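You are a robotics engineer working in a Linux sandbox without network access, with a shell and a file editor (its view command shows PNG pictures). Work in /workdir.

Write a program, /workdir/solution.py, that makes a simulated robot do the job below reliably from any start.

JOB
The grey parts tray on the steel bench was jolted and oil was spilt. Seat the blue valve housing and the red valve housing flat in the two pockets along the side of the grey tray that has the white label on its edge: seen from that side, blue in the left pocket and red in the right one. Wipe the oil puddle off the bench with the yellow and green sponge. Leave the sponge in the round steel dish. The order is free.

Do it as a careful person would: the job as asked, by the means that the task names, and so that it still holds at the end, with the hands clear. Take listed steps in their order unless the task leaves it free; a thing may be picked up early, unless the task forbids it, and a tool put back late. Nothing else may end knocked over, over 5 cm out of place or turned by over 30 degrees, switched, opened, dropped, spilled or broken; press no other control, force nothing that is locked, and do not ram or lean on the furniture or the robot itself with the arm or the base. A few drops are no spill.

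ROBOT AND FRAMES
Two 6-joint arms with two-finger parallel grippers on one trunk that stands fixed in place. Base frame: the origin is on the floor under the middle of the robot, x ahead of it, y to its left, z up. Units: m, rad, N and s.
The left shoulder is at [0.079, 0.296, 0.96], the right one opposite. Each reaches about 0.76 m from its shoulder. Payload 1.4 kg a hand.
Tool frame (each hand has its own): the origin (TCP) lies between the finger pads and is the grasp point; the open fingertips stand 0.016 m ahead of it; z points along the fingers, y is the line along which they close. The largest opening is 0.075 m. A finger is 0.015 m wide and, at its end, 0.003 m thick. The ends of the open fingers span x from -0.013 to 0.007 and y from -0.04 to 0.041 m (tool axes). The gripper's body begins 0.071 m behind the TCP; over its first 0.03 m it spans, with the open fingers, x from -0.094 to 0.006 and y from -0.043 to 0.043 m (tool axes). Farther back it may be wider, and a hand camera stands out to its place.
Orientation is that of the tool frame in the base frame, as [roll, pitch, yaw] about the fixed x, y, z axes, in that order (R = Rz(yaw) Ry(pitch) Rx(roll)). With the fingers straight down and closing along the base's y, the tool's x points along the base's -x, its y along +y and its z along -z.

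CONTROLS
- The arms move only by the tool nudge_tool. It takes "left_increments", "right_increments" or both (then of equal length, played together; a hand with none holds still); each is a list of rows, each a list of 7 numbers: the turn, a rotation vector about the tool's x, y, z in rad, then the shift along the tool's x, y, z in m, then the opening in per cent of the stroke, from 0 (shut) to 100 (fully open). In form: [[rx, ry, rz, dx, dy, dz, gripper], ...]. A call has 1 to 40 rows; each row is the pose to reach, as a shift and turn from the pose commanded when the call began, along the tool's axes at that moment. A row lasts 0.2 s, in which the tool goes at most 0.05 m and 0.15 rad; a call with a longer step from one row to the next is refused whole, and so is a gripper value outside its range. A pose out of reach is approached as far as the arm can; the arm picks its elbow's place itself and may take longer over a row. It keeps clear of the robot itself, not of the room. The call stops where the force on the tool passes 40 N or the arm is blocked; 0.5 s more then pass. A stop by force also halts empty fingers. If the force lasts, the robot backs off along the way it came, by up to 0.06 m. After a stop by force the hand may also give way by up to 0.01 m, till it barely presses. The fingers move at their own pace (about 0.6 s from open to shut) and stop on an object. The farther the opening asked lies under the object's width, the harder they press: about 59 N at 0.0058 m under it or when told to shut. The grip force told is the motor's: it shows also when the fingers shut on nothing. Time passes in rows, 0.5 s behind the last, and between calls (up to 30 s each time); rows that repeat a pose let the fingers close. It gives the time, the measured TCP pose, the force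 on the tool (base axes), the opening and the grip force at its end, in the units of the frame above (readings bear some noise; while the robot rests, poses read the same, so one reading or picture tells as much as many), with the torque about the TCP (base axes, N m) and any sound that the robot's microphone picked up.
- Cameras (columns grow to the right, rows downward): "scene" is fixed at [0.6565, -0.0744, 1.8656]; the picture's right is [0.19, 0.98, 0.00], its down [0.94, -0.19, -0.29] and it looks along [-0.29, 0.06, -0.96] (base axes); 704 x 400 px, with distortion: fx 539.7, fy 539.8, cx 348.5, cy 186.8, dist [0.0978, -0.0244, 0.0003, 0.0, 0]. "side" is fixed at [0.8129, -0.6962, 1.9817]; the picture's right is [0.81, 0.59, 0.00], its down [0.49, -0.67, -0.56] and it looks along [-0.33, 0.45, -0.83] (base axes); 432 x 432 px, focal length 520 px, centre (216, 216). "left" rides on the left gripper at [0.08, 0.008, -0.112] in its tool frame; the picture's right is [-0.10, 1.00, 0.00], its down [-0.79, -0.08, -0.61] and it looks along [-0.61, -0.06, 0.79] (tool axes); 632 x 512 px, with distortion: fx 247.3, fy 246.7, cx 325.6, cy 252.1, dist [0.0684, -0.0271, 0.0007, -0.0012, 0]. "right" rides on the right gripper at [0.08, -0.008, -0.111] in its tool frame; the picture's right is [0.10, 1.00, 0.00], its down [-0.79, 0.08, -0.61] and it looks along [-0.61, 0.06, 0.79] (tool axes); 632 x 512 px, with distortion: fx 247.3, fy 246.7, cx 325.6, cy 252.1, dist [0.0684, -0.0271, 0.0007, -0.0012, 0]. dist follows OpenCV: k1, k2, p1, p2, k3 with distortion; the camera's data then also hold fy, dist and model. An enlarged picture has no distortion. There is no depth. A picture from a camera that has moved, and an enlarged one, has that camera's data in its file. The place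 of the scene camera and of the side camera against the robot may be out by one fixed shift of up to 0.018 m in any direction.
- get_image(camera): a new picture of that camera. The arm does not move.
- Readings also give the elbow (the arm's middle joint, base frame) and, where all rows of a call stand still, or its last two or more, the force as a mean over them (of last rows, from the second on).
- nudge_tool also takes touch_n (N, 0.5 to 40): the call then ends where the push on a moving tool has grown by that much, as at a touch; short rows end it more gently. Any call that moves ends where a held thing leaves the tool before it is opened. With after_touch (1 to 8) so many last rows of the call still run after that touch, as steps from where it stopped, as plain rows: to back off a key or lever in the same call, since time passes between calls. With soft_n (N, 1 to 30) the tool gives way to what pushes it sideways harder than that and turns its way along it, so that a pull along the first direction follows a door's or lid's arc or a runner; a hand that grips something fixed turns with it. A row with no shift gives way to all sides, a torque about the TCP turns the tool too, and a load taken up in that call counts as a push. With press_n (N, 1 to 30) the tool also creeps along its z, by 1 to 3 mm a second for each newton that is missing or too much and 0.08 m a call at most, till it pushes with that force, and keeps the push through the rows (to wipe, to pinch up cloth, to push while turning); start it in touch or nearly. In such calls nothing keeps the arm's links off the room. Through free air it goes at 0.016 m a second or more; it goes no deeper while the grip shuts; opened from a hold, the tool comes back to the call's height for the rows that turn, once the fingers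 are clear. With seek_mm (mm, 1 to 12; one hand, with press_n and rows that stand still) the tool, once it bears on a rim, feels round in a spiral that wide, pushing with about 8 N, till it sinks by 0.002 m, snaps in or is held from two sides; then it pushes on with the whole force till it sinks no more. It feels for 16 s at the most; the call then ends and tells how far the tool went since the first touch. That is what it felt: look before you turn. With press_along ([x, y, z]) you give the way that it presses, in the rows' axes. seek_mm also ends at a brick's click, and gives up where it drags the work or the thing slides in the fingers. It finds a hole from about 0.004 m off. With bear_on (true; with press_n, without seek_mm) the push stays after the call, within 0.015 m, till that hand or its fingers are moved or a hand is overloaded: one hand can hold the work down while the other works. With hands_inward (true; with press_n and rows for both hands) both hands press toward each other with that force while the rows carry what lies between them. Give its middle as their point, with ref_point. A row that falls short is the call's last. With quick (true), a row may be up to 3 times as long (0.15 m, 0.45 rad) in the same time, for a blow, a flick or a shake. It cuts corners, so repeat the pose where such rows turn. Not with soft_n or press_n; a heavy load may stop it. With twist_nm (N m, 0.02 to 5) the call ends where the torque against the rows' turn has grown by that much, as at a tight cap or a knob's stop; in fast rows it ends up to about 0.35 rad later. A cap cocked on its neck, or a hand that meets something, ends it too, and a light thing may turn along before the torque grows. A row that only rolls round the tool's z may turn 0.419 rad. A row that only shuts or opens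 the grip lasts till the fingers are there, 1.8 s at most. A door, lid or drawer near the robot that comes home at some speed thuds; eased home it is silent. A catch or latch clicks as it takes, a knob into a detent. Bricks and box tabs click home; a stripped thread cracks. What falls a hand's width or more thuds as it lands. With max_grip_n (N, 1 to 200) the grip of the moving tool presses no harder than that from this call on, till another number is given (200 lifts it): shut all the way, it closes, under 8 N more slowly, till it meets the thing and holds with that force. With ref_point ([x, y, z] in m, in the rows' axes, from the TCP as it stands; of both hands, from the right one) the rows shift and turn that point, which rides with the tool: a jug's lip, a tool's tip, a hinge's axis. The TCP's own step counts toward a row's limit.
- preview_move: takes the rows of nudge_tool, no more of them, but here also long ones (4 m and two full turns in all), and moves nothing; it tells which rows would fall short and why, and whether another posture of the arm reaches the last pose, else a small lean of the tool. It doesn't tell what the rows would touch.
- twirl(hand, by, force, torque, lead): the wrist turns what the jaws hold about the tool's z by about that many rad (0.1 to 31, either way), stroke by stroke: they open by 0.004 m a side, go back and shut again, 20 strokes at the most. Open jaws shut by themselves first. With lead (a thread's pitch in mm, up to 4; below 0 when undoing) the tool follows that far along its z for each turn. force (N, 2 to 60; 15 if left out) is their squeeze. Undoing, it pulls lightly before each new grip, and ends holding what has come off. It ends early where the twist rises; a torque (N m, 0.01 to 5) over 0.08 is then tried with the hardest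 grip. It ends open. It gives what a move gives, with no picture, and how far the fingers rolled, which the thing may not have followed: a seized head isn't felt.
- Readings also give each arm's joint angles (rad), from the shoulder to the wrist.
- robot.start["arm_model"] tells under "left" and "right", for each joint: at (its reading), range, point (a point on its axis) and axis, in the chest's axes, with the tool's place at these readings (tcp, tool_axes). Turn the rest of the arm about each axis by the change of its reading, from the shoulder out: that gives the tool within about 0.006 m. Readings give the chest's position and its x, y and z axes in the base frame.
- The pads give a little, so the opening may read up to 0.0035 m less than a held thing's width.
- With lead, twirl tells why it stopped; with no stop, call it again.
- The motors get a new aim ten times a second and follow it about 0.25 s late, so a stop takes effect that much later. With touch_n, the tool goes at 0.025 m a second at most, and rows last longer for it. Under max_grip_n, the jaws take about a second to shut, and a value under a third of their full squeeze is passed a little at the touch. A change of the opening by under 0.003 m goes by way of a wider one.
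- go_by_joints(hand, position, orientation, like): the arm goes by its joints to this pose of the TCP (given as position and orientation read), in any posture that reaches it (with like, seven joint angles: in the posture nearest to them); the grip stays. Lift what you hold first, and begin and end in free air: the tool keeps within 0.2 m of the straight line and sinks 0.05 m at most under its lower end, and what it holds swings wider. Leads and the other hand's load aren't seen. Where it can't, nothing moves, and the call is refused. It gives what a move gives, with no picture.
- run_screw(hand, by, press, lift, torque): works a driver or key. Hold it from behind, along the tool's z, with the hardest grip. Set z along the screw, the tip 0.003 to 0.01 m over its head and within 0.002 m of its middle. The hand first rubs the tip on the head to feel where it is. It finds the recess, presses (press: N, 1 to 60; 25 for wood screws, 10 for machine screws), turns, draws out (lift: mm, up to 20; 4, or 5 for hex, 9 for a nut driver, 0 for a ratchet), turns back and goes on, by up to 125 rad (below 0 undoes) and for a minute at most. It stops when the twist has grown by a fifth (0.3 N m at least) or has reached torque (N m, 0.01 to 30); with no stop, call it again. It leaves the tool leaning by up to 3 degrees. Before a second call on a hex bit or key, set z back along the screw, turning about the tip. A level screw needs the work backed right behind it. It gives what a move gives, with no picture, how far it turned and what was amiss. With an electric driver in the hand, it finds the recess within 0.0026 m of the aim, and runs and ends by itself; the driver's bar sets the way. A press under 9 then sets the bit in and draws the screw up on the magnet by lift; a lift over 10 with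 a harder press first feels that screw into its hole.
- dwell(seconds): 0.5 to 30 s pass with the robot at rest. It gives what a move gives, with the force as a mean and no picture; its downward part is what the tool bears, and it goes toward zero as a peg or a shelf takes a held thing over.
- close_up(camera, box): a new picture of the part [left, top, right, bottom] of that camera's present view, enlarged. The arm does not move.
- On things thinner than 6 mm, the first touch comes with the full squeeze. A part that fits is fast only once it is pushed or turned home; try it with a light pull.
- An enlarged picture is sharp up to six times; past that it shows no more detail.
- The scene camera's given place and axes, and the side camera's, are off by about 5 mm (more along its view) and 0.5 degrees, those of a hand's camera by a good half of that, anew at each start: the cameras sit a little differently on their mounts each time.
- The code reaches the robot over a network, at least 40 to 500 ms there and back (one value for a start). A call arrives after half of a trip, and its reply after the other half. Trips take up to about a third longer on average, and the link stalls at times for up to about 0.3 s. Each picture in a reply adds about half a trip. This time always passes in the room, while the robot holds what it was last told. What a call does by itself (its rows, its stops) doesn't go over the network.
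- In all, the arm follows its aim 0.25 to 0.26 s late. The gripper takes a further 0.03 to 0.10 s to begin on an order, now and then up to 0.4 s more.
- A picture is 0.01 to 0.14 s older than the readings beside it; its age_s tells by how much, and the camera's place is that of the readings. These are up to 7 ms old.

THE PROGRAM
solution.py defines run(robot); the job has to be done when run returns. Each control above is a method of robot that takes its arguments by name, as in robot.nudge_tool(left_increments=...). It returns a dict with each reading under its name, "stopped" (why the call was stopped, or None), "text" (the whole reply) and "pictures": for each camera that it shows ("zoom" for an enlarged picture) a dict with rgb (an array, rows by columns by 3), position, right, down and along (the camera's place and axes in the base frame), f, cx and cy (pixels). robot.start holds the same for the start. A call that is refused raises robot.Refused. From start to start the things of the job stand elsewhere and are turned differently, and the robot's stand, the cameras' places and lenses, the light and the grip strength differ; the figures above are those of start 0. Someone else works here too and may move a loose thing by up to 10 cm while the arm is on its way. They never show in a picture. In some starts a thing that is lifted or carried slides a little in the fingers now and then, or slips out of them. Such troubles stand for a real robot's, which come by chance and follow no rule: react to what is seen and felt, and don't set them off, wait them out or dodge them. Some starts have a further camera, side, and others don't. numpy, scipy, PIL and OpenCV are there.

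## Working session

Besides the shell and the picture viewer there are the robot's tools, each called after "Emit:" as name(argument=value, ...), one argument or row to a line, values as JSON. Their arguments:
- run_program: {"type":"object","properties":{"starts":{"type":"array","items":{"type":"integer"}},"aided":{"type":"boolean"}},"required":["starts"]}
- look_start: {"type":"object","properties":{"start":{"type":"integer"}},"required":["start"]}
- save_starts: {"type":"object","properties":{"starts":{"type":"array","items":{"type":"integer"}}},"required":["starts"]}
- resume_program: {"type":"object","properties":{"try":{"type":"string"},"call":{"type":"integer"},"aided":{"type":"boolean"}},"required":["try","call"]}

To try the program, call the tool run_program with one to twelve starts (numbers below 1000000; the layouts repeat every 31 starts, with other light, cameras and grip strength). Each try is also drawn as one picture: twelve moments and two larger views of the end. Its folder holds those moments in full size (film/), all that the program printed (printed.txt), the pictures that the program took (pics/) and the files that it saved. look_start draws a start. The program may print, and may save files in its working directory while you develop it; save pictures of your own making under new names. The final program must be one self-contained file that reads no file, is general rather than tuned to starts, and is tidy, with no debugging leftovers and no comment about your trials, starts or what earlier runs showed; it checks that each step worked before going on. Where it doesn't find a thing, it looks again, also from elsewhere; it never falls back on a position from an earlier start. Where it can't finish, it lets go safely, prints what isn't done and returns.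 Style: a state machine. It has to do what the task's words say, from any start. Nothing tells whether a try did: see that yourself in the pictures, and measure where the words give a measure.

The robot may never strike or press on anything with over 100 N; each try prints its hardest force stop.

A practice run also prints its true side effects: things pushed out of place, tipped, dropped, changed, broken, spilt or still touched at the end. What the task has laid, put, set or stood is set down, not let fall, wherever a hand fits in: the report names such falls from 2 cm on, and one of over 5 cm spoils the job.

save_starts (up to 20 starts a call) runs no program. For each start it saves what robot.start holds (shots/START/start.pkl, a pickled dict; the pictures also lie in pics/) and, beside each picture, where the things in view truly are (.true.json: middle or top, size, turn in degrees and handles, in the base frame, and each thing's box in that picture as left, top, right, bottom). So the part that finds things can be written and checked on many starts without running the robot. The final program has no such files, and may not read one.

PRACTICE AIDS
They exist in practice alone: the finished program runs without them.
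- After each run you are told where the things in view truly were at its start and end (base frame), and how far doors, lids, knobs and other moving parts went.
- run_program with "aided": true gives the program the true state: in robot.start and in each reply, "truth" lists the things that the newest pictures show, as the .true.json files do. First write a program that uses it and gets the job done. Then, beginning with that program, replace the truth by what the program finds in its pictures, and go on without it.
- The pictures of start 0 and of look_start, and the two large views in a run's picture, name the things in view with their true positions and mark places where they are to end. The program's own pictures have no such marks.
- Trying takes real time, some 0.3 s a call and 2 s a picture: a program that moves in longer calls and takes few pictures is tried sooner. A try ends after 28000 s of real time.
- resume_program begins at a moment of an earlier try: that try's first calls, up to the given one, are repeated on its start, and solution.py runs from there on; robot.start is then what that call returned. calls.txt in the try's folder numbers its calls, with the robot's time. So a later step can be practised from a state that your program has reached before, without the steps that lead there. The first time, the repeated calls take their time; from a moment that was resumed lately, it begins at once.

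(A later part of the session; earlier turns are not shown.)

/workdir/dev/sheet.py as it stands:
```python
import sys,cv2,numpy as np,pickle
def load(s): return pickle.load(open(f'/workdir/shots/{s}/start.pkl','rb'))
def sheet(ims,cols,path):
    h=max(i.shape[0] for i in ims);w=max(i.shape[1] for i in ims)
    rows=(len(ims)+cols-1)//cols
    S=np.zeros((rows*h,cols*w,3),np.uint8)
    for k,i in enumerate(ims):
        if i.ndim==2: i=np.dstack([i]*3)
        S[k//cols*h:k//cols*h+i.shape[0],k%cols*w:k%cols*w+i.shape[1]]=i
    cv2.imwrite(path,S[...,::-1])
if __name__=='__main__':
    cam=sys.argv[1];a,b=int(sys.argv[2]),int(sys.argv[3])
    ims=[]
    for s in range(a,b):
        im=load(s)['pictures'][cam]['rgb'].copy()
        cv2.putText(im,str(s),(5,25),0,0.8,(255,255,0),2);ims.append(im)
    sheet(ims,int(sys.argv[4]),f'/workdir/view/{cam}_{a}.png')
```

View /workdir/view/scene_8.png

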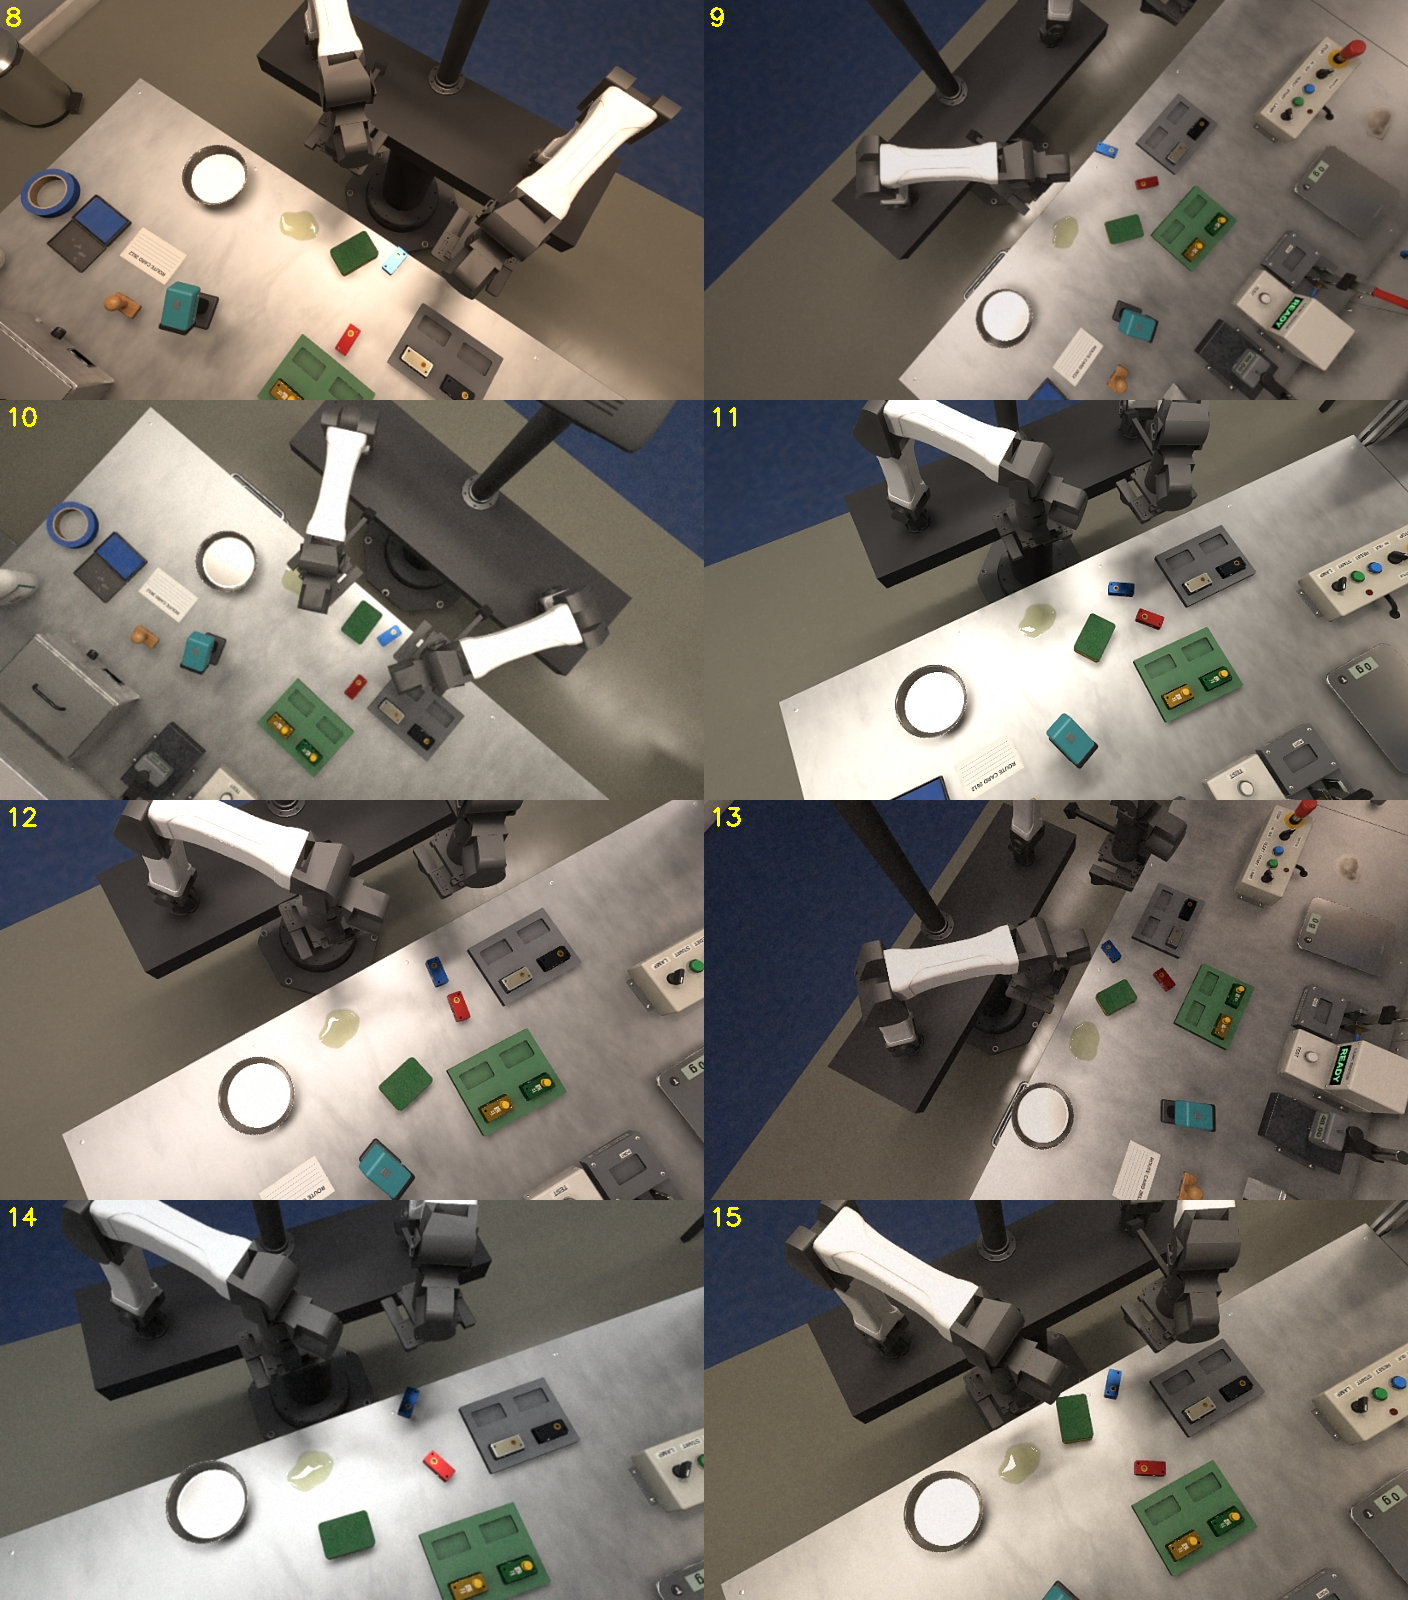

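View /workdir/view/scene_16.png

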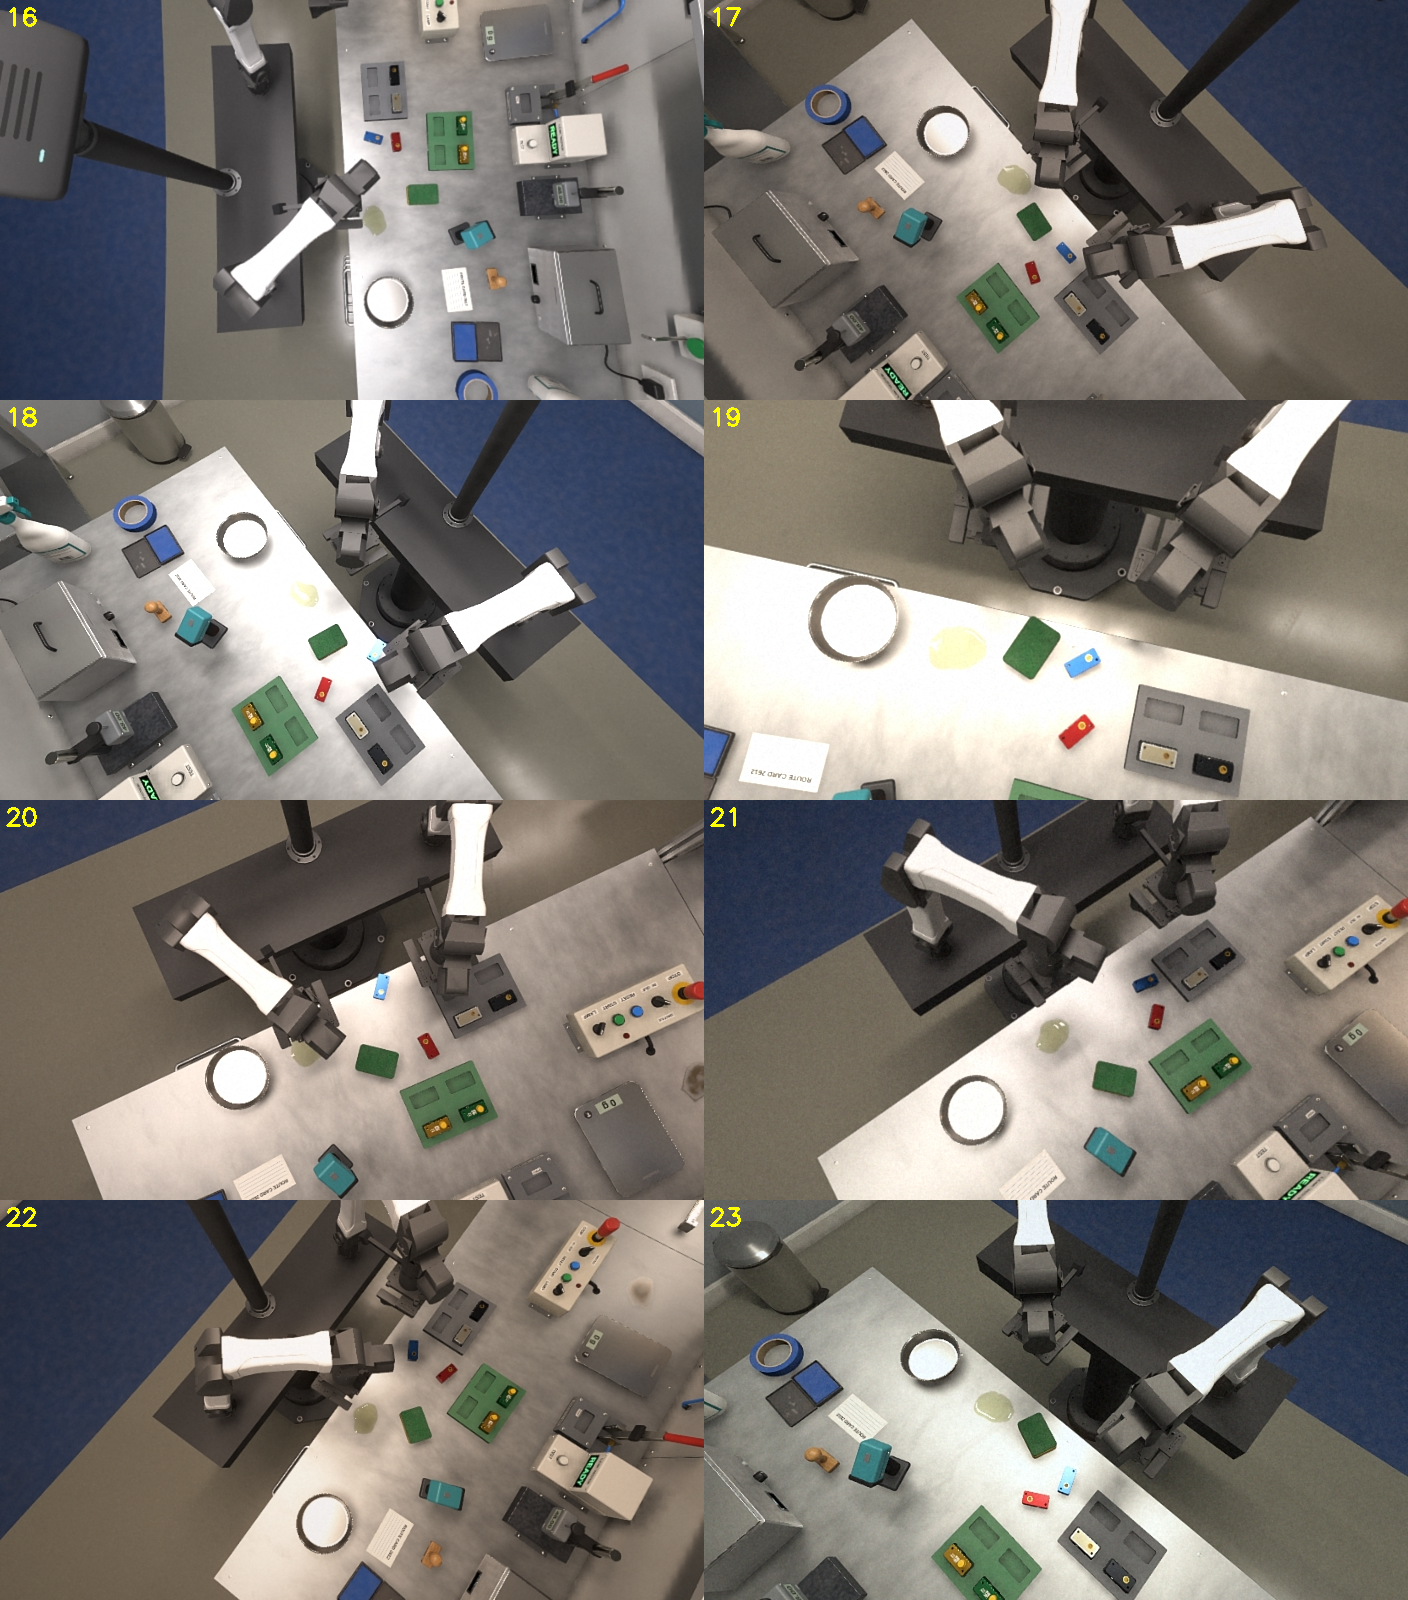

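```bash
cd /workdir; python3 - <<'E'
import sys; sys.path.insert(0,'dev')
from sheet import *
sheet([load(s)['pictures'][c]['rgb'] for s in (0,3,8) for c in ('left','right')],2,'view/w.png')
for s in (0,1,2,3,4):
    d=load(s)
    for c in d['pictures']:
        p=d['pictures'][c]; print(s,c,p['f'],p.get('fy'),p['cx'],p['cy'],p.get('dist'),p['rgb'].shape)
E
cat shots/1/pics/000_scene.true.json
```

```text
0 scene 539.7 539.8 348.5 186.8 [ 0.0978 -0.0244  0.0003  0.      0.    ] (400, 704, 3)
0 right 247.3 246.7 325.6 252.1 [ 0.0684 -0.0271  0.0007 -0.0012  0.    ] (512, 632, 3)
0 left 247.3 246.7 325.6 252.1 [ 0.0684 -0.0271  0.0007 -0.0012  0.    ] (512, 632, 3)
0 side 520.2 None 216.0 216.0 None (432, 432, 3)
1 scene 557.3 557.3 348.5 186.8 [ 0.0978 -0.0244  0.0003  0.      0.    ] (400, 704, 3)
1 right 247.3 246.7 325.6 252.1 [ 0.0684 -0.0271  0.0007 -0.0012  0.    ] (512, 632, 3)
1 left 247.3 246.7 325.6 252.1 [ 0.0684 -0.0271  0.0007 -0.0012  0.    ] (512, 632, 3)
1 side 417.5 None 216.0 216.0 None (432, 432, 3)
2 scene 554.8 554.8 348.5 186.8 [ 0.0978 -0.0244  0.0003  0.      0.    ] (400, 704, 3)
2 right 247.3 246.7 325.6 252.1 [ 0.0684 -0.0271  0.0007 -0.0012  0.    ] (512, 632, 3)
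2 left 247.3 246.7 325.6 252.1 [ 0.0684 -0.0271  0.0007 -0.0012  0.    ] (512, 632, 3)
2 side 385.0 None 216.0 216.0 None (432, 432, 3)
3 scene 557.3 557.3 348.5 186.8 [ 0.0978 -0.0244  0.0003  0.      0.    ] (400, 704, 3)
3 right 247.3 246.7 325.6 252.1 [ 0.0684 -0.0271  0.0007 -0.0012  0.    ] (512, 632, 3)
3 left 247.3 246.7 325.6 252.1 [ 0.0684 -0.0271  0.0007 -0.0012  0.    ] (512, 632, 3)
3 side 474.6 None 216.0 216.0 None (432, 432, 3)
4 scene 482.3 482.4 348.5 186.8 [ 0.0978 -0.0244  0.0003  0.      0.    ] (400, 704, 3)
4 right 247.3 246.7 325.6 252.1 [ 0.0684 -0.0271  0.0007 -0.0012  0.    ] (512, 632, 3)
4 left 247.3 246.7 325.6 252.1 [ 0.0684 -0.0271  0.0007 -0.0012  0.    ] (512, 632, 3)
4 side 433.0 None 216.0 216.0 None (432, 432, 3)
{"time_s": 0.0, "things": [{"name": "valve housing", "centre": [0.425, 0.165, 0.811], "size": [0.06, 0.028, 0.022], "yaw": -159.0, "tilt": 0, "foot_top_z": [0.8, 0.822], "box": [419, 258, 442, 296]}, {"name": "grey tray first pocket", "top": [0.424, 0.377, 0.808], "size": [0.066, 0.034], "yaw": -90.0}, {"name": "valve housing", "centre": [0.529, 0.121, 0.811], "size": [0.06, 0.028, 0.022], "yaw": 19.0, "tilt": 0, "foot_top_z": [0.8, 0.822], "box": [384, 309, 404, 348]}, {"name": "grey tray second pocket", "top": [0.424, 0.283, 0.808], "size": [0.066, 0.034], "yaw": -90.0}, {"name": "sponge", "centre": [0.545, -0.026, 0.816], "corners": [[0.584, -0.063, 0.803], [0.564, 0.024, 0.803], [0.506, 0.011, 0.803], [0.526, -0.076, 0.817]], "top_z": 0.832, "box": [280, 295, 337, 337]}, {"name": "screw dish", "top": [0.459, -0.344, 0.814], "size": [0.094, 0.094], "yaw": 24.0}, {"name": "valve housing", "centre": [0.496, 0.283, 0.819], "size": [0.06, 0.028, 0.022], "yaw": -90.0, "tilt": 0, "foot_top_z": [0.808, 0.83], "box": [471, 320, 512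, 347]}, {"name": "part tray", "centre": [0.46, 0.33, 0.808], "size": [0.19, 0.144, 0.016], "yaw": -90.0, "tilt": 0, "foot_top_z": [0.8, 0.816], "box": [457, 266, 584, 379]}, {"name": "valve housing", "centre": [0.496, 0.377, 0.819], "size": [0.06, 0.028, 0.021], "yaw": -90.0, "tilt": 0, "foot_top_z": [0.808, 0.829], "box": [526, 335, 569, 362]}, {"name": "steel parts dish", "centre": [0.459, -0.344, 0.821], "size": [0.15, 0.146, 0.042], "yaw": 24.0, "tilt": 0, "foot_top_z": [0.8, 0.842], "box": [107, 184, 193, 265]}, {"name": "part tray", "centre": [0.662, 0.15, 0.808], "size": [0.19, 0.144, 0.016], "yaw": -92.0, "tilt": 0, "foot_top_z": [0.8, 0.816], "box": [337, 353, 460, 401]}, {"name": "dust plug", "centre": [0.698, 0.209, 0.835], "size": [0.015, 0.015, 0.021], "yaw": -92.0, "tilt": 0, "foot_top_z": [0.824, 0.845]}, {"name": "valve housing", "centre": [0.7, 0.196, 0.819], "size": [0.06, 0.028, 0.022], "yaw": -92.0, "tilt": 0, "foot_top_z": [0.808, 0.83]}, {"name": "dust plug", "centre": [0.695, 0.115, 0.835], "size": [0.015, 0.015, 0.021], "yaw": -92.0, "tilt": 0, "foot_top_z": [0.824, 0.845]}, {"name": "code reader", "centre": [0.674, -0.149, 0.883], "size": [0.093, 0.055, 0.166], "yaw": -160.0, "tilt": 0, "foot_top_z": [0.8, 0.966], "box": [176, 339, 237, 402]}, {"name": "valve housing", "centre": [0.696, 0.102, 0.819], "size": [0.06, 0.028, 0.022], "yaw": -92.0, "tilt": 0, "foot_top_z": [0.808, 0.83]}]}
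```

View /workdir/view/w.png

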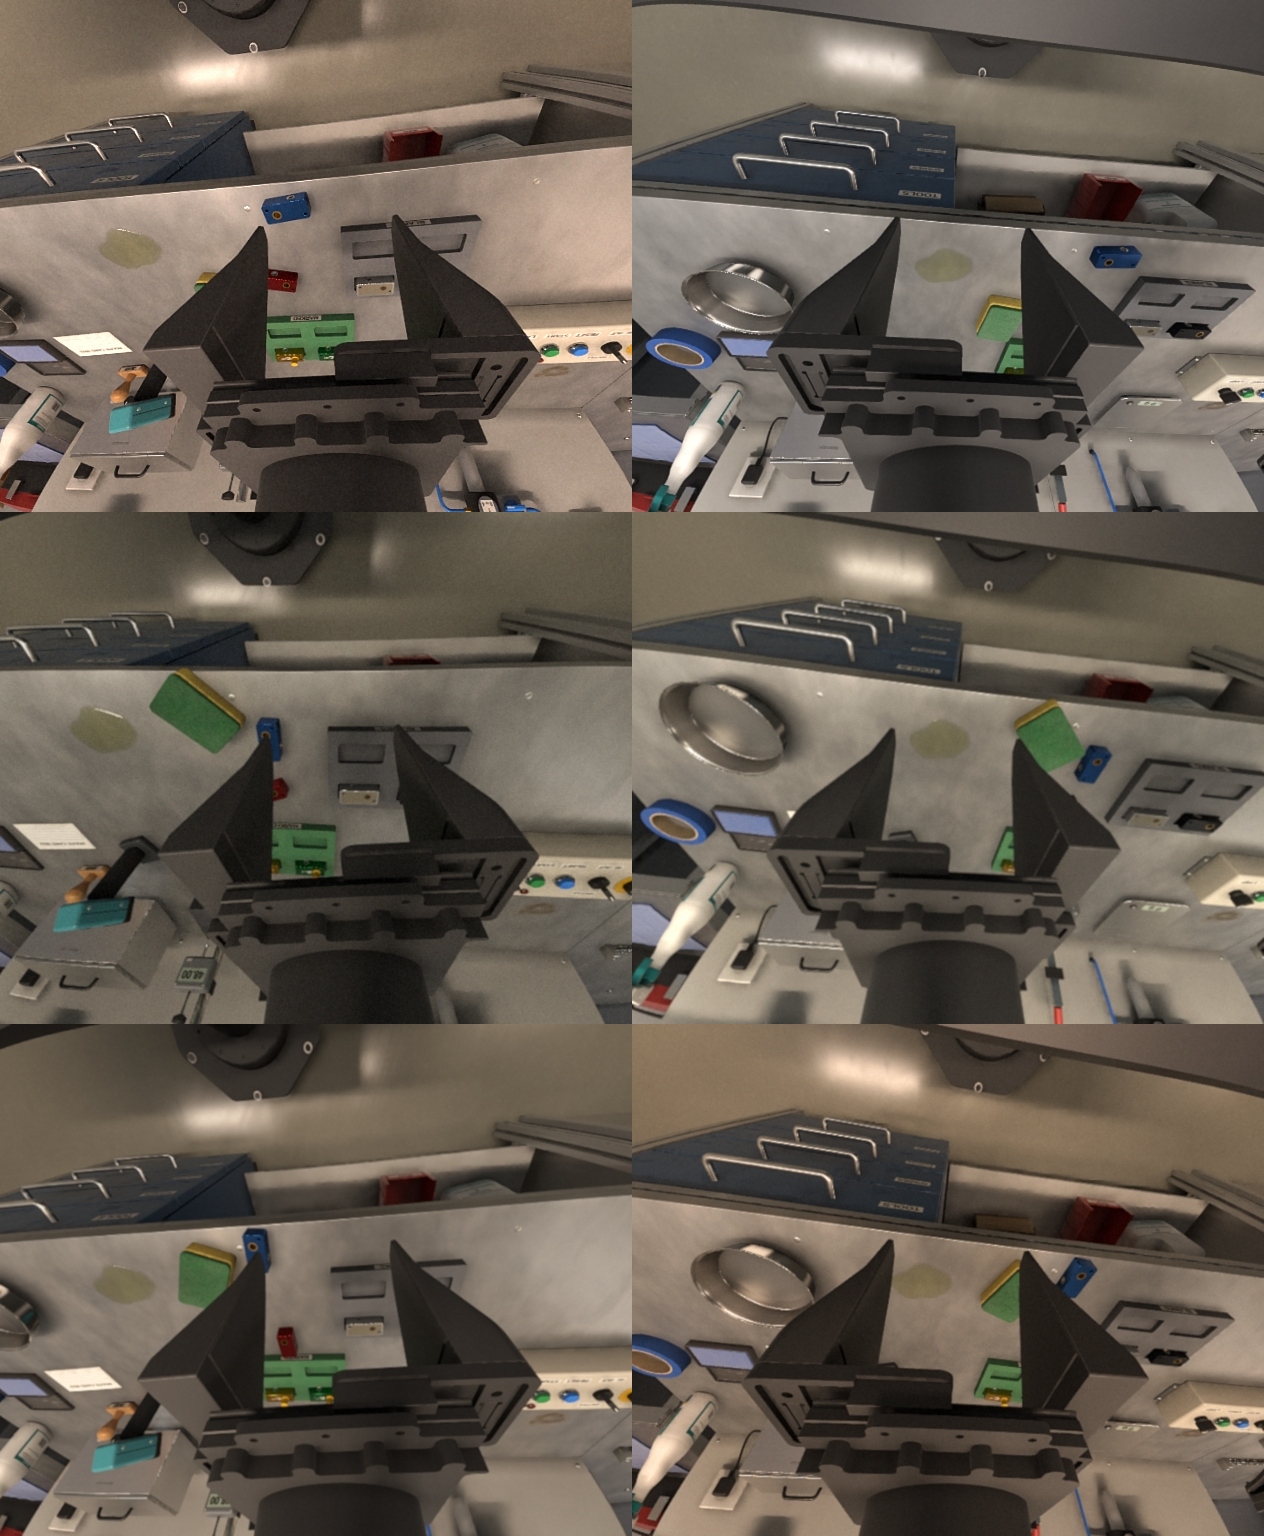

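```bash
cd /workdir; cat > dev/base.py <<'E'
import numpy as np, cv2, pickle
from scipy.spatial.transform import Rotation as Rot
np.set_printoptions(precision=4,suppress=True,linewidth=200)
DOWN=np.diag([-1.,1,-1])
def Rz(a): return Rot.from_euler('z',a).as_matrix()
class Bot:
    def __init__(s,robot):
        s.r=robot; s.last=robot.start; s.log=[]; s.grip={'left':100,'right':100}
    def pose(s,h):
        return np.array(s.last[h+'_position']),Rot.from_euler('xyz',s.last[h+'_orientation']).as_matrix()
    def rec(s,tag,r):
        s.log.append((tag,r)); 
        if 'left_position' in r: s.last=r
        return r
    def move(s,h,p,R,grip=None,step=0.03,astep=0.12,hold=0,**kw):
        p0,R0=s.pose(h)
        if grip is not None: s.grip[h]=grip
        d=R0.T@(np.array(p)-p0); w=Rot.from_matrix(R0.T@R).as_rotvec()
        n=int(max(1,np.ceil(np.linalg.norm(d)/step),np.ceil(np.linalg.norm(w)/astep)))
        rows=[[*(w*k/n),*(d*k/n),s.grip[h]] for k in range(1,n+1)]
        rows+= [rows[-1]]*hold
        rows=[[float(x) for x in r] for r in rows]
        r=s.rec('move',s.r.nudge_tool(**{h+'_increments':rows},**kw))
        p1,R1=s.pose(h)
        print(h,'t',r['clock'],'err mm',(p1-p)*1000,'deg',np.degrees(Rot.from_matrix(R1@R.T).as_rotvec()),'F',r[h+'_force'],'open',r[h+'_opening'],r[h+'_grasp_force'],r['stopped'],list(r.get('pictures',{})))
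        return r
    def img(s,c,tag='img'): return s.rec(tag,s.r.get_image(camera=c))
    def zoom(s,c,box,tag='zoom'): return s.rec(tag,s.r.close_up(camera=c,box=[int(b) for b in box]))
    def save(s): pickle.dump(s.log,open('log.pkl','wb'))
def project(pic,P):
    P=np.atleast_2d(P)-pic['position']
    x,y,z=P@pic['right'],P@pic['down'],P@pic['along']
    x,y=x/z,y/z
    k1,k2,p1,p2,k3=pic.get('dist',np.zeros(5))
    r2=x*x+y*y; g=1+k1*r2+k2*r2**2+k3*r2**3
    xd=x*g+2*p1*x*y+p2*(r2+2*x*x); yd=y*g+p1*(r2+2*y*y)+2*p2*x*y
    return np.c_[pic['cx']+pic['f']*xd,pic['cy']+pic.get('fy',pic['f'])*yd]
E
cat dev/base.py > solution.py; cat >> solution.py <<'E'
def run(robot):
    b=Bot(robot); b.rec('start',robot.start)
    print(robot.start['truth'])
    sc=robot.start['pictures']['scene']
    for P,w in (([0.51,0.33,0.81],75),([0.395,0.166,0.811],30),([0.557,0.019,0.816],45),([0.45,-0.09,0.8],50),([0.523,-0.407,0.814],60)):
        u,v=project(sc,np.array(P))[0]
        r=b.zoom('scene',[u-w,v-w,u+w,v+w]); print(r['text']); z=r['pictures']['zoom']; print({k:(v if k!='rgb' else v.shape) for k,v in z.items()})
    r=b.move('left',[0.48,0.33,0.92],DOWN); print(r['text'])
    b.move('left',[0.48,0.33,0.92],DOWN)
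    b.move('left',[0.48,0.33,0.92],DOWN)
    r=b.img('left'); print(r['text'])
    r=b.zoom('left',[200,130,450,330]); z=r['pictures']['zoom']; print({k:(v if k!='rgb' else v.shape) for k,v in z.items()})
    for yaw in (0.8,1.57,-0.8,-1.57):
        b.move('left',[0.474,0.377,0.88],Rz(yaw)@DOWN,grip=37)
        b.move('left',[0.474,0.377,0.88],Rz(yaw)@DOWN)
        r=b.img('left'); print(r['left_joint angles'])
    for d in (0.001,0.002,0.003,0.004,0.006,0.004,0.002,0,-0.002):
        r=b.rec('n',robot.nudge_tool(left_increments=[[0,0,0,0.001,0,0,37]])); print(r['left_position'],r['left_force'])
    for d in range(10):
        r=b.rec('n',robot.nudge_tool(left_increments=[[0,0,0,-0.001,0,0,37]])); print(r['left_position'],r['left_force'])
    b.save()
E
```

```text
(no output)
```

Emit:
run_program(
  starts=[0],
  aided=true,
)

```text
start 0: the program crashed; ended at 9 s after 13 calls; force stops 0; side effects: sponge was laid on the spill, not wiped over it; picture: runs/003_start0/film.png
truly, at the start (base frame, m): valve housing middle [0.395, 0.166, 0.811], turned 96.0 degrees; grey tray first pocket top [0.474, 0.377, 0.808], turned -90.0 degrees; valve housing middle [0.529, 0.125, 0.811], turned -106.0 degrees; grey tray second pocket top [0.474, 0.283, 0.808], turned -90.0 degrees; sponge middle [0.557, 0.019, 0.816]; screw dish top [0.523, -0.407, 0.814], turned -76.0 degrees; part tray middle [0.51, 0.33, 0.808], turned -90.0 degrees; valve housing middle [0.546, 0.283, 0.819], turned -90.0 degrees; valve housing middle [0.546, 0.377, 0.819], turned -90.0 degrees; part tray middle [0.712, 0.15, 0.808], turned -92.0 degrees
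truly, at the end (base frame, m): valve housing middle [0.395, 0.166, 0.811], turned 96.0 degrees; grey tray first pocket top [0.474, 0.377, 0.808], turned -90.0 degrees; valve housing middle [0.529, 0.125, 0.811], turned -106.0 degrees; grey tray second pocket top [0.474, 0.283, 0.808], turned -90.0 degrees; sponge middle [0.557, 0.019, 0.816]; screw dish top [0.523, -0.407, 0.814], turned -76.0 degrees; part tray middle [0.51, 0.33, 0.808], turned -90.0 degrees; valve housing middle [0.546, 0.377, 0.819], turned -90.0 degrees; valve housing middle [0.546, 0.283, 0.819], turned -90.0 degrees; cell lamp switch middle [0.695, 0.532, 0.867], turned to 90.0 degrees (shut 0.0, open 90.0); start button middle [0.695, 0.582, 0.862], slid to -0.0 (shut 0.0, open 0.004); dust plug middle [0.748, 0.209, 0.835], turned -92.0 degrees; reset button middle [0.695, 0.628, 0.862], slid to -0.0 (shut 0.0, open 0.004); valve housing middle [0.75, 0.196, 0.819], turned -92.0 degrees; part tray middle [0.712, 0.15, 0.808], turned -92.0 degrees; dust plug middle [0.745, 0.115, 0.835], turned -92.0 degrees
truly, parts that move: cell lamp switch turns from 0 (shut) to 90 (open) degrees: 90 at the start, 90 to 90 on the way, 90 at the end; start button slides from 0 (shut) to 4 (open) mm: -0 at the start, -0 to -0 on the way, -0 at the end; reset button slides from 0 (shut) to 4 (open) mm: -0 at the start, -0 to -0 on the way, -0 at the end; shuttle switch turns from 0 (shut) to 90 (open) degrees: 0 at the start, 0 to 0 on the way, 0 at the end
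: array([0.1937, 0.9811, 0.    ]), 'down': array([ 0.938 , -0.1852, -0.293 ]), 'along': array([-0.2874,  0.0567, -0.9561]), 'f': 2152.4, 'cx': 465.2, 'cy': -40.8, 'age_s': 0.016, 'rgb': (397, 704, 3)}
3.35 times; it has an f, cx and cy of its own
{'position': array([ 0.6565, -0.0744,  1.8656]), 'right': array([0.1937, 0.9811, 0.    ]), 'down': array([ 0.938 , -0.1852, -0.293 ]), 'along': array([-0.2874,  0.0567, -0.9561]), 'f': 1810.4, 'cx': 975.7, 'cy': -230.6, 'age_s': 0.042, 'rgb': (397, 704, 3)}
left t 3.3 err mm [-1.8 -1.   3.2] deg [ 0.3206 -0.2289  0.0919] F [-12.8, -1.1, -3.8] open 0.075 0.1 None []
clock: 3.3
left_position: [0.4782, 0.329, 0.9232]
left_orientation: [3.136, 0.004, -3.14]
left_force: [-12.8, -1.1, -3.8]
left_wrist_torque: [0.05, -0.05, 0.07]
left_opening: 0.075
left_grasp_force: 0.1
left_joint angles: [-0.061, 0.81, 0.0, 0.918, 1.412, 1.576, -0.059]
left_elbow: [0.2709, 0.3129, 1.1419]
right_position: [0.2596, -0.0856, 0.9996]
right_orientation: [-3.141, 0.004, -3.138]
right_force: [-0.3, 0.0, 0.4]
right_wrist_torque: [-0.03, 0.03, 0.01]
right_opening: 0.075
right_grasp_force: 0.0
right_joint angles: [0.723, 0.201, 0.0, 1.525, 1.412, 1.573, 0.719]
right_elbow: [0.114, -0.2519, 1.219]
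left joints allow a turn about the tool's z of: [1.92, -2.094]
chest position: [0.0, 0.0, 0.9601]
chest axes: [[1.0, 0.0, 0.0], [0.0, 1.0, 0.0], [0.0, 0.0, 1.0]]
left t 4.1 err mm [ 0.7 -0.2  0.1] deg [ 0.3205 -0.1143  0.0916] F [-12.0, -0.8, -3.0] open 0.075 0.0 None []
left t 5.0 err mm [0.6 0.3 0.1] deg [-0.2628  0.1153 -0.3202] F [-0.7, -1.3, 0.2] open 0.075 0.2 None []
taken
{'position': array([0.4009, 0.3392, 1.0315]), 'right': array([ 0.1025,  0.9947, -0.0051]), 'down': array([ 0.7864, -0.078 ,  0.6127]), 'along': array([ 0.6091, -0.0668, -0.7903]), 'f': 634.9, 'cx': 316.9, 'cy': 310.7, 'age_s': 0.038, 'rgb': (511, 632, 3)}
left t 7.5 err mm [ 0.8 -1.5 -7.9] deg [-0.3509  1.0334 -0.5432] F [5.6, 1.6, -0.1] open 0.028 0.0 None []
left t 8.4 err mm [-0.2  0.8 -0.2] deg [-0.0634 -0.0656  0.2631] F [6.0, 0.6, 0.7] open 0.028 0.0 None []
Traceback (most recent call last):
  File "solution.py", line 53, in run
    r=b.img('left'); print(r['left_joint angles'])
                           ~^^^^^^^^^^^^^^^^^^^^^
KeyError: 'left_joint angles'
```

```bash
cd /workdir; ls -R runs/003_start0 | head -70; cat runs/003_start0/calls.txt | cut -c1-200; head -c 5000 runs/003_start0/printed.txt | tail -c 3300
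```

```text
runs/003_start0:
calls.txt
film
film.png
pics
printed.txt
solution.py

runs/003_start0/film:
00_0s.png
01_0s.png
02_0s.png
03_5s.png
04_5s.png
05_5s.png
06_5s.png
07_5s.png
08_5s.png
09_9s.png
10_9s.png
11_9s.png

runs/003_start0/pics:
000_left.json
000_left.png
000_right.json
000_right.png
000_scene.json
000_scene.png
000_side.json
000_side.png
001_zoom.json
001_zoom.png
002_zoom.json
002_zoom.png
003_zoom.json
003_zoom.png
004_zoom.json
004_zoom.png
005_zoom.json
005_zoom.png
009_left.json
009_left.png
011_zoom.json
011_zoom.png
014_left.json
014_left.png
1 0.1 s close_up
2 0.4 s close_up
3 0.6 s close_up
4 0.9 s close_up
5 1.1 s close_up
6 3.3 s nudge_tool
7 4.1 s nudge_tool
8 5.0 s nudge_tool
9 5.1 s get_image
10 5.4 s close_up
11 7.5 s nudge_tool
12 8.4 s nudge_tool
13 8.5 s get_image
, -0.9561]), 'f': 1439.8, 'cx': -137.1, 'cy': 68.4, 'age_s': 0.022, 'rgb': (397, 704, 3)}
6.63 times; it has an f, cx and cy of its own
{'position': array([ 0.6565, -0.0744,  1.8656]), 'right': array([0.1937, 0.9811, 0.    ]), 'down': array([ 0.938 , -0.1852, -0.293 ]), 'along': array([-0.2874,  0.0567, -0.9561]), 'f': 3577.1, 'cx': -245.5, 'cy': 137.4, 'age_s': 0.028, 'rgb': (397, 704, 3)}
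4.45 times; it has an f, cx and cy of its own
{'position': array([ 0.6565, -0.0744,  1.8656]), 'right': array([0.1937, 0.9811, 0.    ]), 'down': array([ 0.938 , -0.1852, -0.293 ]), 'along': array([-0.2874,  0.0567, -0.9561]), 'f': 2403.0, 'cx': 185.5, 'cy': -253.8, 'age_s': 0.044, 'rgb': (397, 704, 3)}
3.99 times; it has an f, cx and cy of its own
{'position': array([ 0.6565, -0.0744,  1.8656]), 'right': array([0.1937, 0.9811, 0.    ]), 'down': array([ 0.938 , -0.1852, -0.293 ]), 'along': array([-0.2874,  0.0567, -0.9561]), 'f': 2152.4, 'cx': 465.2, 'cy': -40.8, 'age_s': 0.016, 'rgb': (397, 704, 3)}
3.35 times; it has an f, cx and cy of its own
{'position': array([ 0.6565, -0.0744,  1.8656]), 'right': array([0.1937, 0.9811, 0.    ]), 'down': array([ 0.938 , -0.1852, -0.293 ]), 'along': array([-0.2874,  0.0567, -0.9561]), 'f': 1810.4, 'cx': 975.7, 'cy': -230.6, 'age_s': 0.042, 'rgb': (397, 704, 3)}
left t 3.3 err mm [-1.8 -1.   3.2] deg [ 0.3206 -0.2289  0.0919] F [-12.8, -1.1, -3.8] open 0.075 0.1 None []
clock: 3.3
left_position: [0.4782, 0.329, 0.9232]
left_orientation: [3.136, 0.004, -3.14]
left_force: [-12.8, -1.1, -3.8]
left_wrist_torque: [0.05, -0.05, 0.07]
left_opening: 0.075
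left_grasp_force: 0.1
left_joint angles: [-0.061, 0.81, 0.0, 0.918, 1.412, 1.576, -0.059]
left_elbow: [0.2709, 0.3129, 1.1419]
right_position: [0.2596, -0.0856, 0.9996]
right_orientation: [-3.141, 0.004, -3.138]
right_force: [-0.3, 0.0, 0.4]
right_wrist_torque: [-0.03, 0.03, 0.01]
right_opening: 0.075
right_grasp_force: 0.0
right_joint angles: [0.723, 0.201, 0.0, 1.525, 1.412, 1.573, 0.719]
right_elbow: [0.114, -0.2519, 1.219]
left joints allow a turn about the tool's z of: [1.92, -2.094]
chest position: [0.0, 0.0, 0.9601]
chest axes: [[1.0, 0.0, 0.0], [0.0, 1.0, 0.0], [0.0, 0.0, 1.0]]
left t 4.1 err mm [ 0.7 -0.2  0.1] deg [ 0.3205 -0.1143  0.0916] F [-12.0, -0.8, -3.0] open 0.075 0.0 None []
left t 5.0 err mm [0.6 0.3 0.1] deg [-0.2628  0.1153 -0.3202] F [-0.7, -1.3, 0.2] open 0.075 0.2 None []
taken
{'position': array([0.4009, 0.3392, 1.0315]), 'right': array([ 0.1025,  0.9947, -0.0051]), 'down': array([ 0.7864, -0.078 ,  0.6127]), 'along': array([ 0.6091, -0.0668, -0.7903]), 'f': 634.9, 'cx': 316.9, 'cy': 310.7, 'age_s': 0.038, 'rgb': (511, 632, 3)}
left t 7.5 err mm [ 0.8 -1.5 -7.9] deg [-0.3509  1.0334 -0.5432] F [5.6, 1.6, -0.1] open 0.028 0.0 None []
left t 8.4 err mm [-0.2  0.8 -0.2] deg [-0.0634 -0.0656  0.2631] F [6.0, 0.6, 0.7] open 0.028 0.0 None []
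Traceback (most recent call last):
  File "solution.py", line 53, in run
    r=b.img('left'); print(r['left_joint angles'])
                           ~^^^^^^^^^^^^^^^^^^^^^
KeyError: 'left_joint angles'
```

View /workdir/runs/003_start0/film.png

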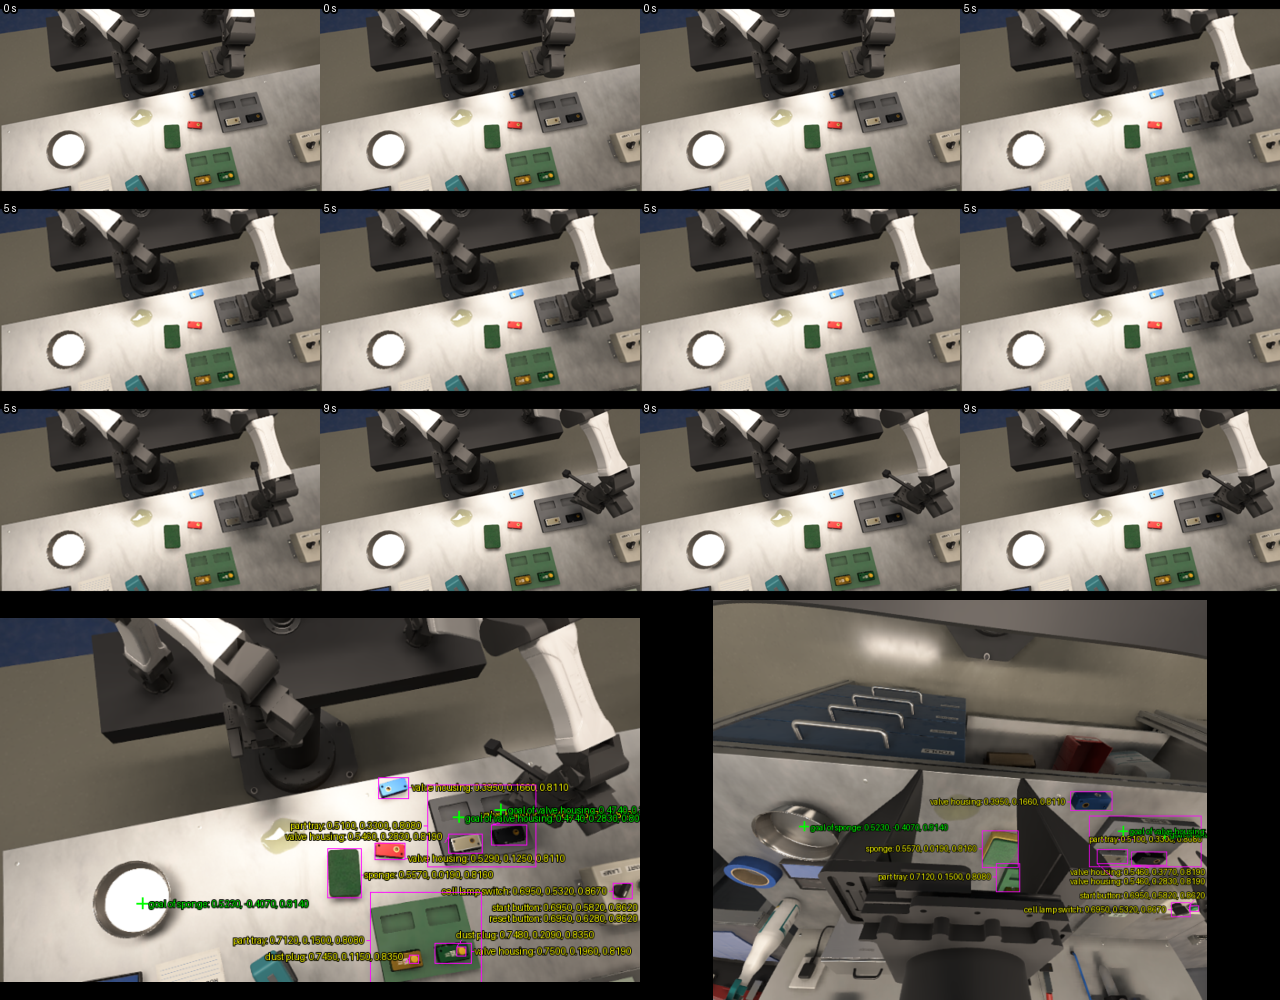

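```bash
cd /workdir; cat >> dev/sheet.py <<'E'
E
cat > dev/m.py <<'E'
import sys,cv2,glob
sys.path.insert(0,'/workdir/dev')
from sheet import sheet
out,cols=sys.argv[1],int(sys.argv[2]); sc=float(sys.argv[3])
ims=[]
for f in sys.argv[4:]:
    im=cv2.imread(f)[...,::-1].copy()
    if sc!=1: im=cv2.resize(im,None,fx=sc,fy=sc,interpolation=cv2.INTER_AREA)
    cv2.putText(im,f.split('/')[-1][:-4],(3,14),0,0.45,(255,255,0),1); ims.append(im)
sheet(ims,cols,'/workdir/view/'+out+'.png')
E
python3 dev/m.py a 2 1 runs/003_start0/pics/00[1-5]_zoom.png runs/003_start0/pics/009_left.png runs/003_start0/pics/011_zoom.png runs/003_start0/pics/014_left.png
```

```text
(no output)
```

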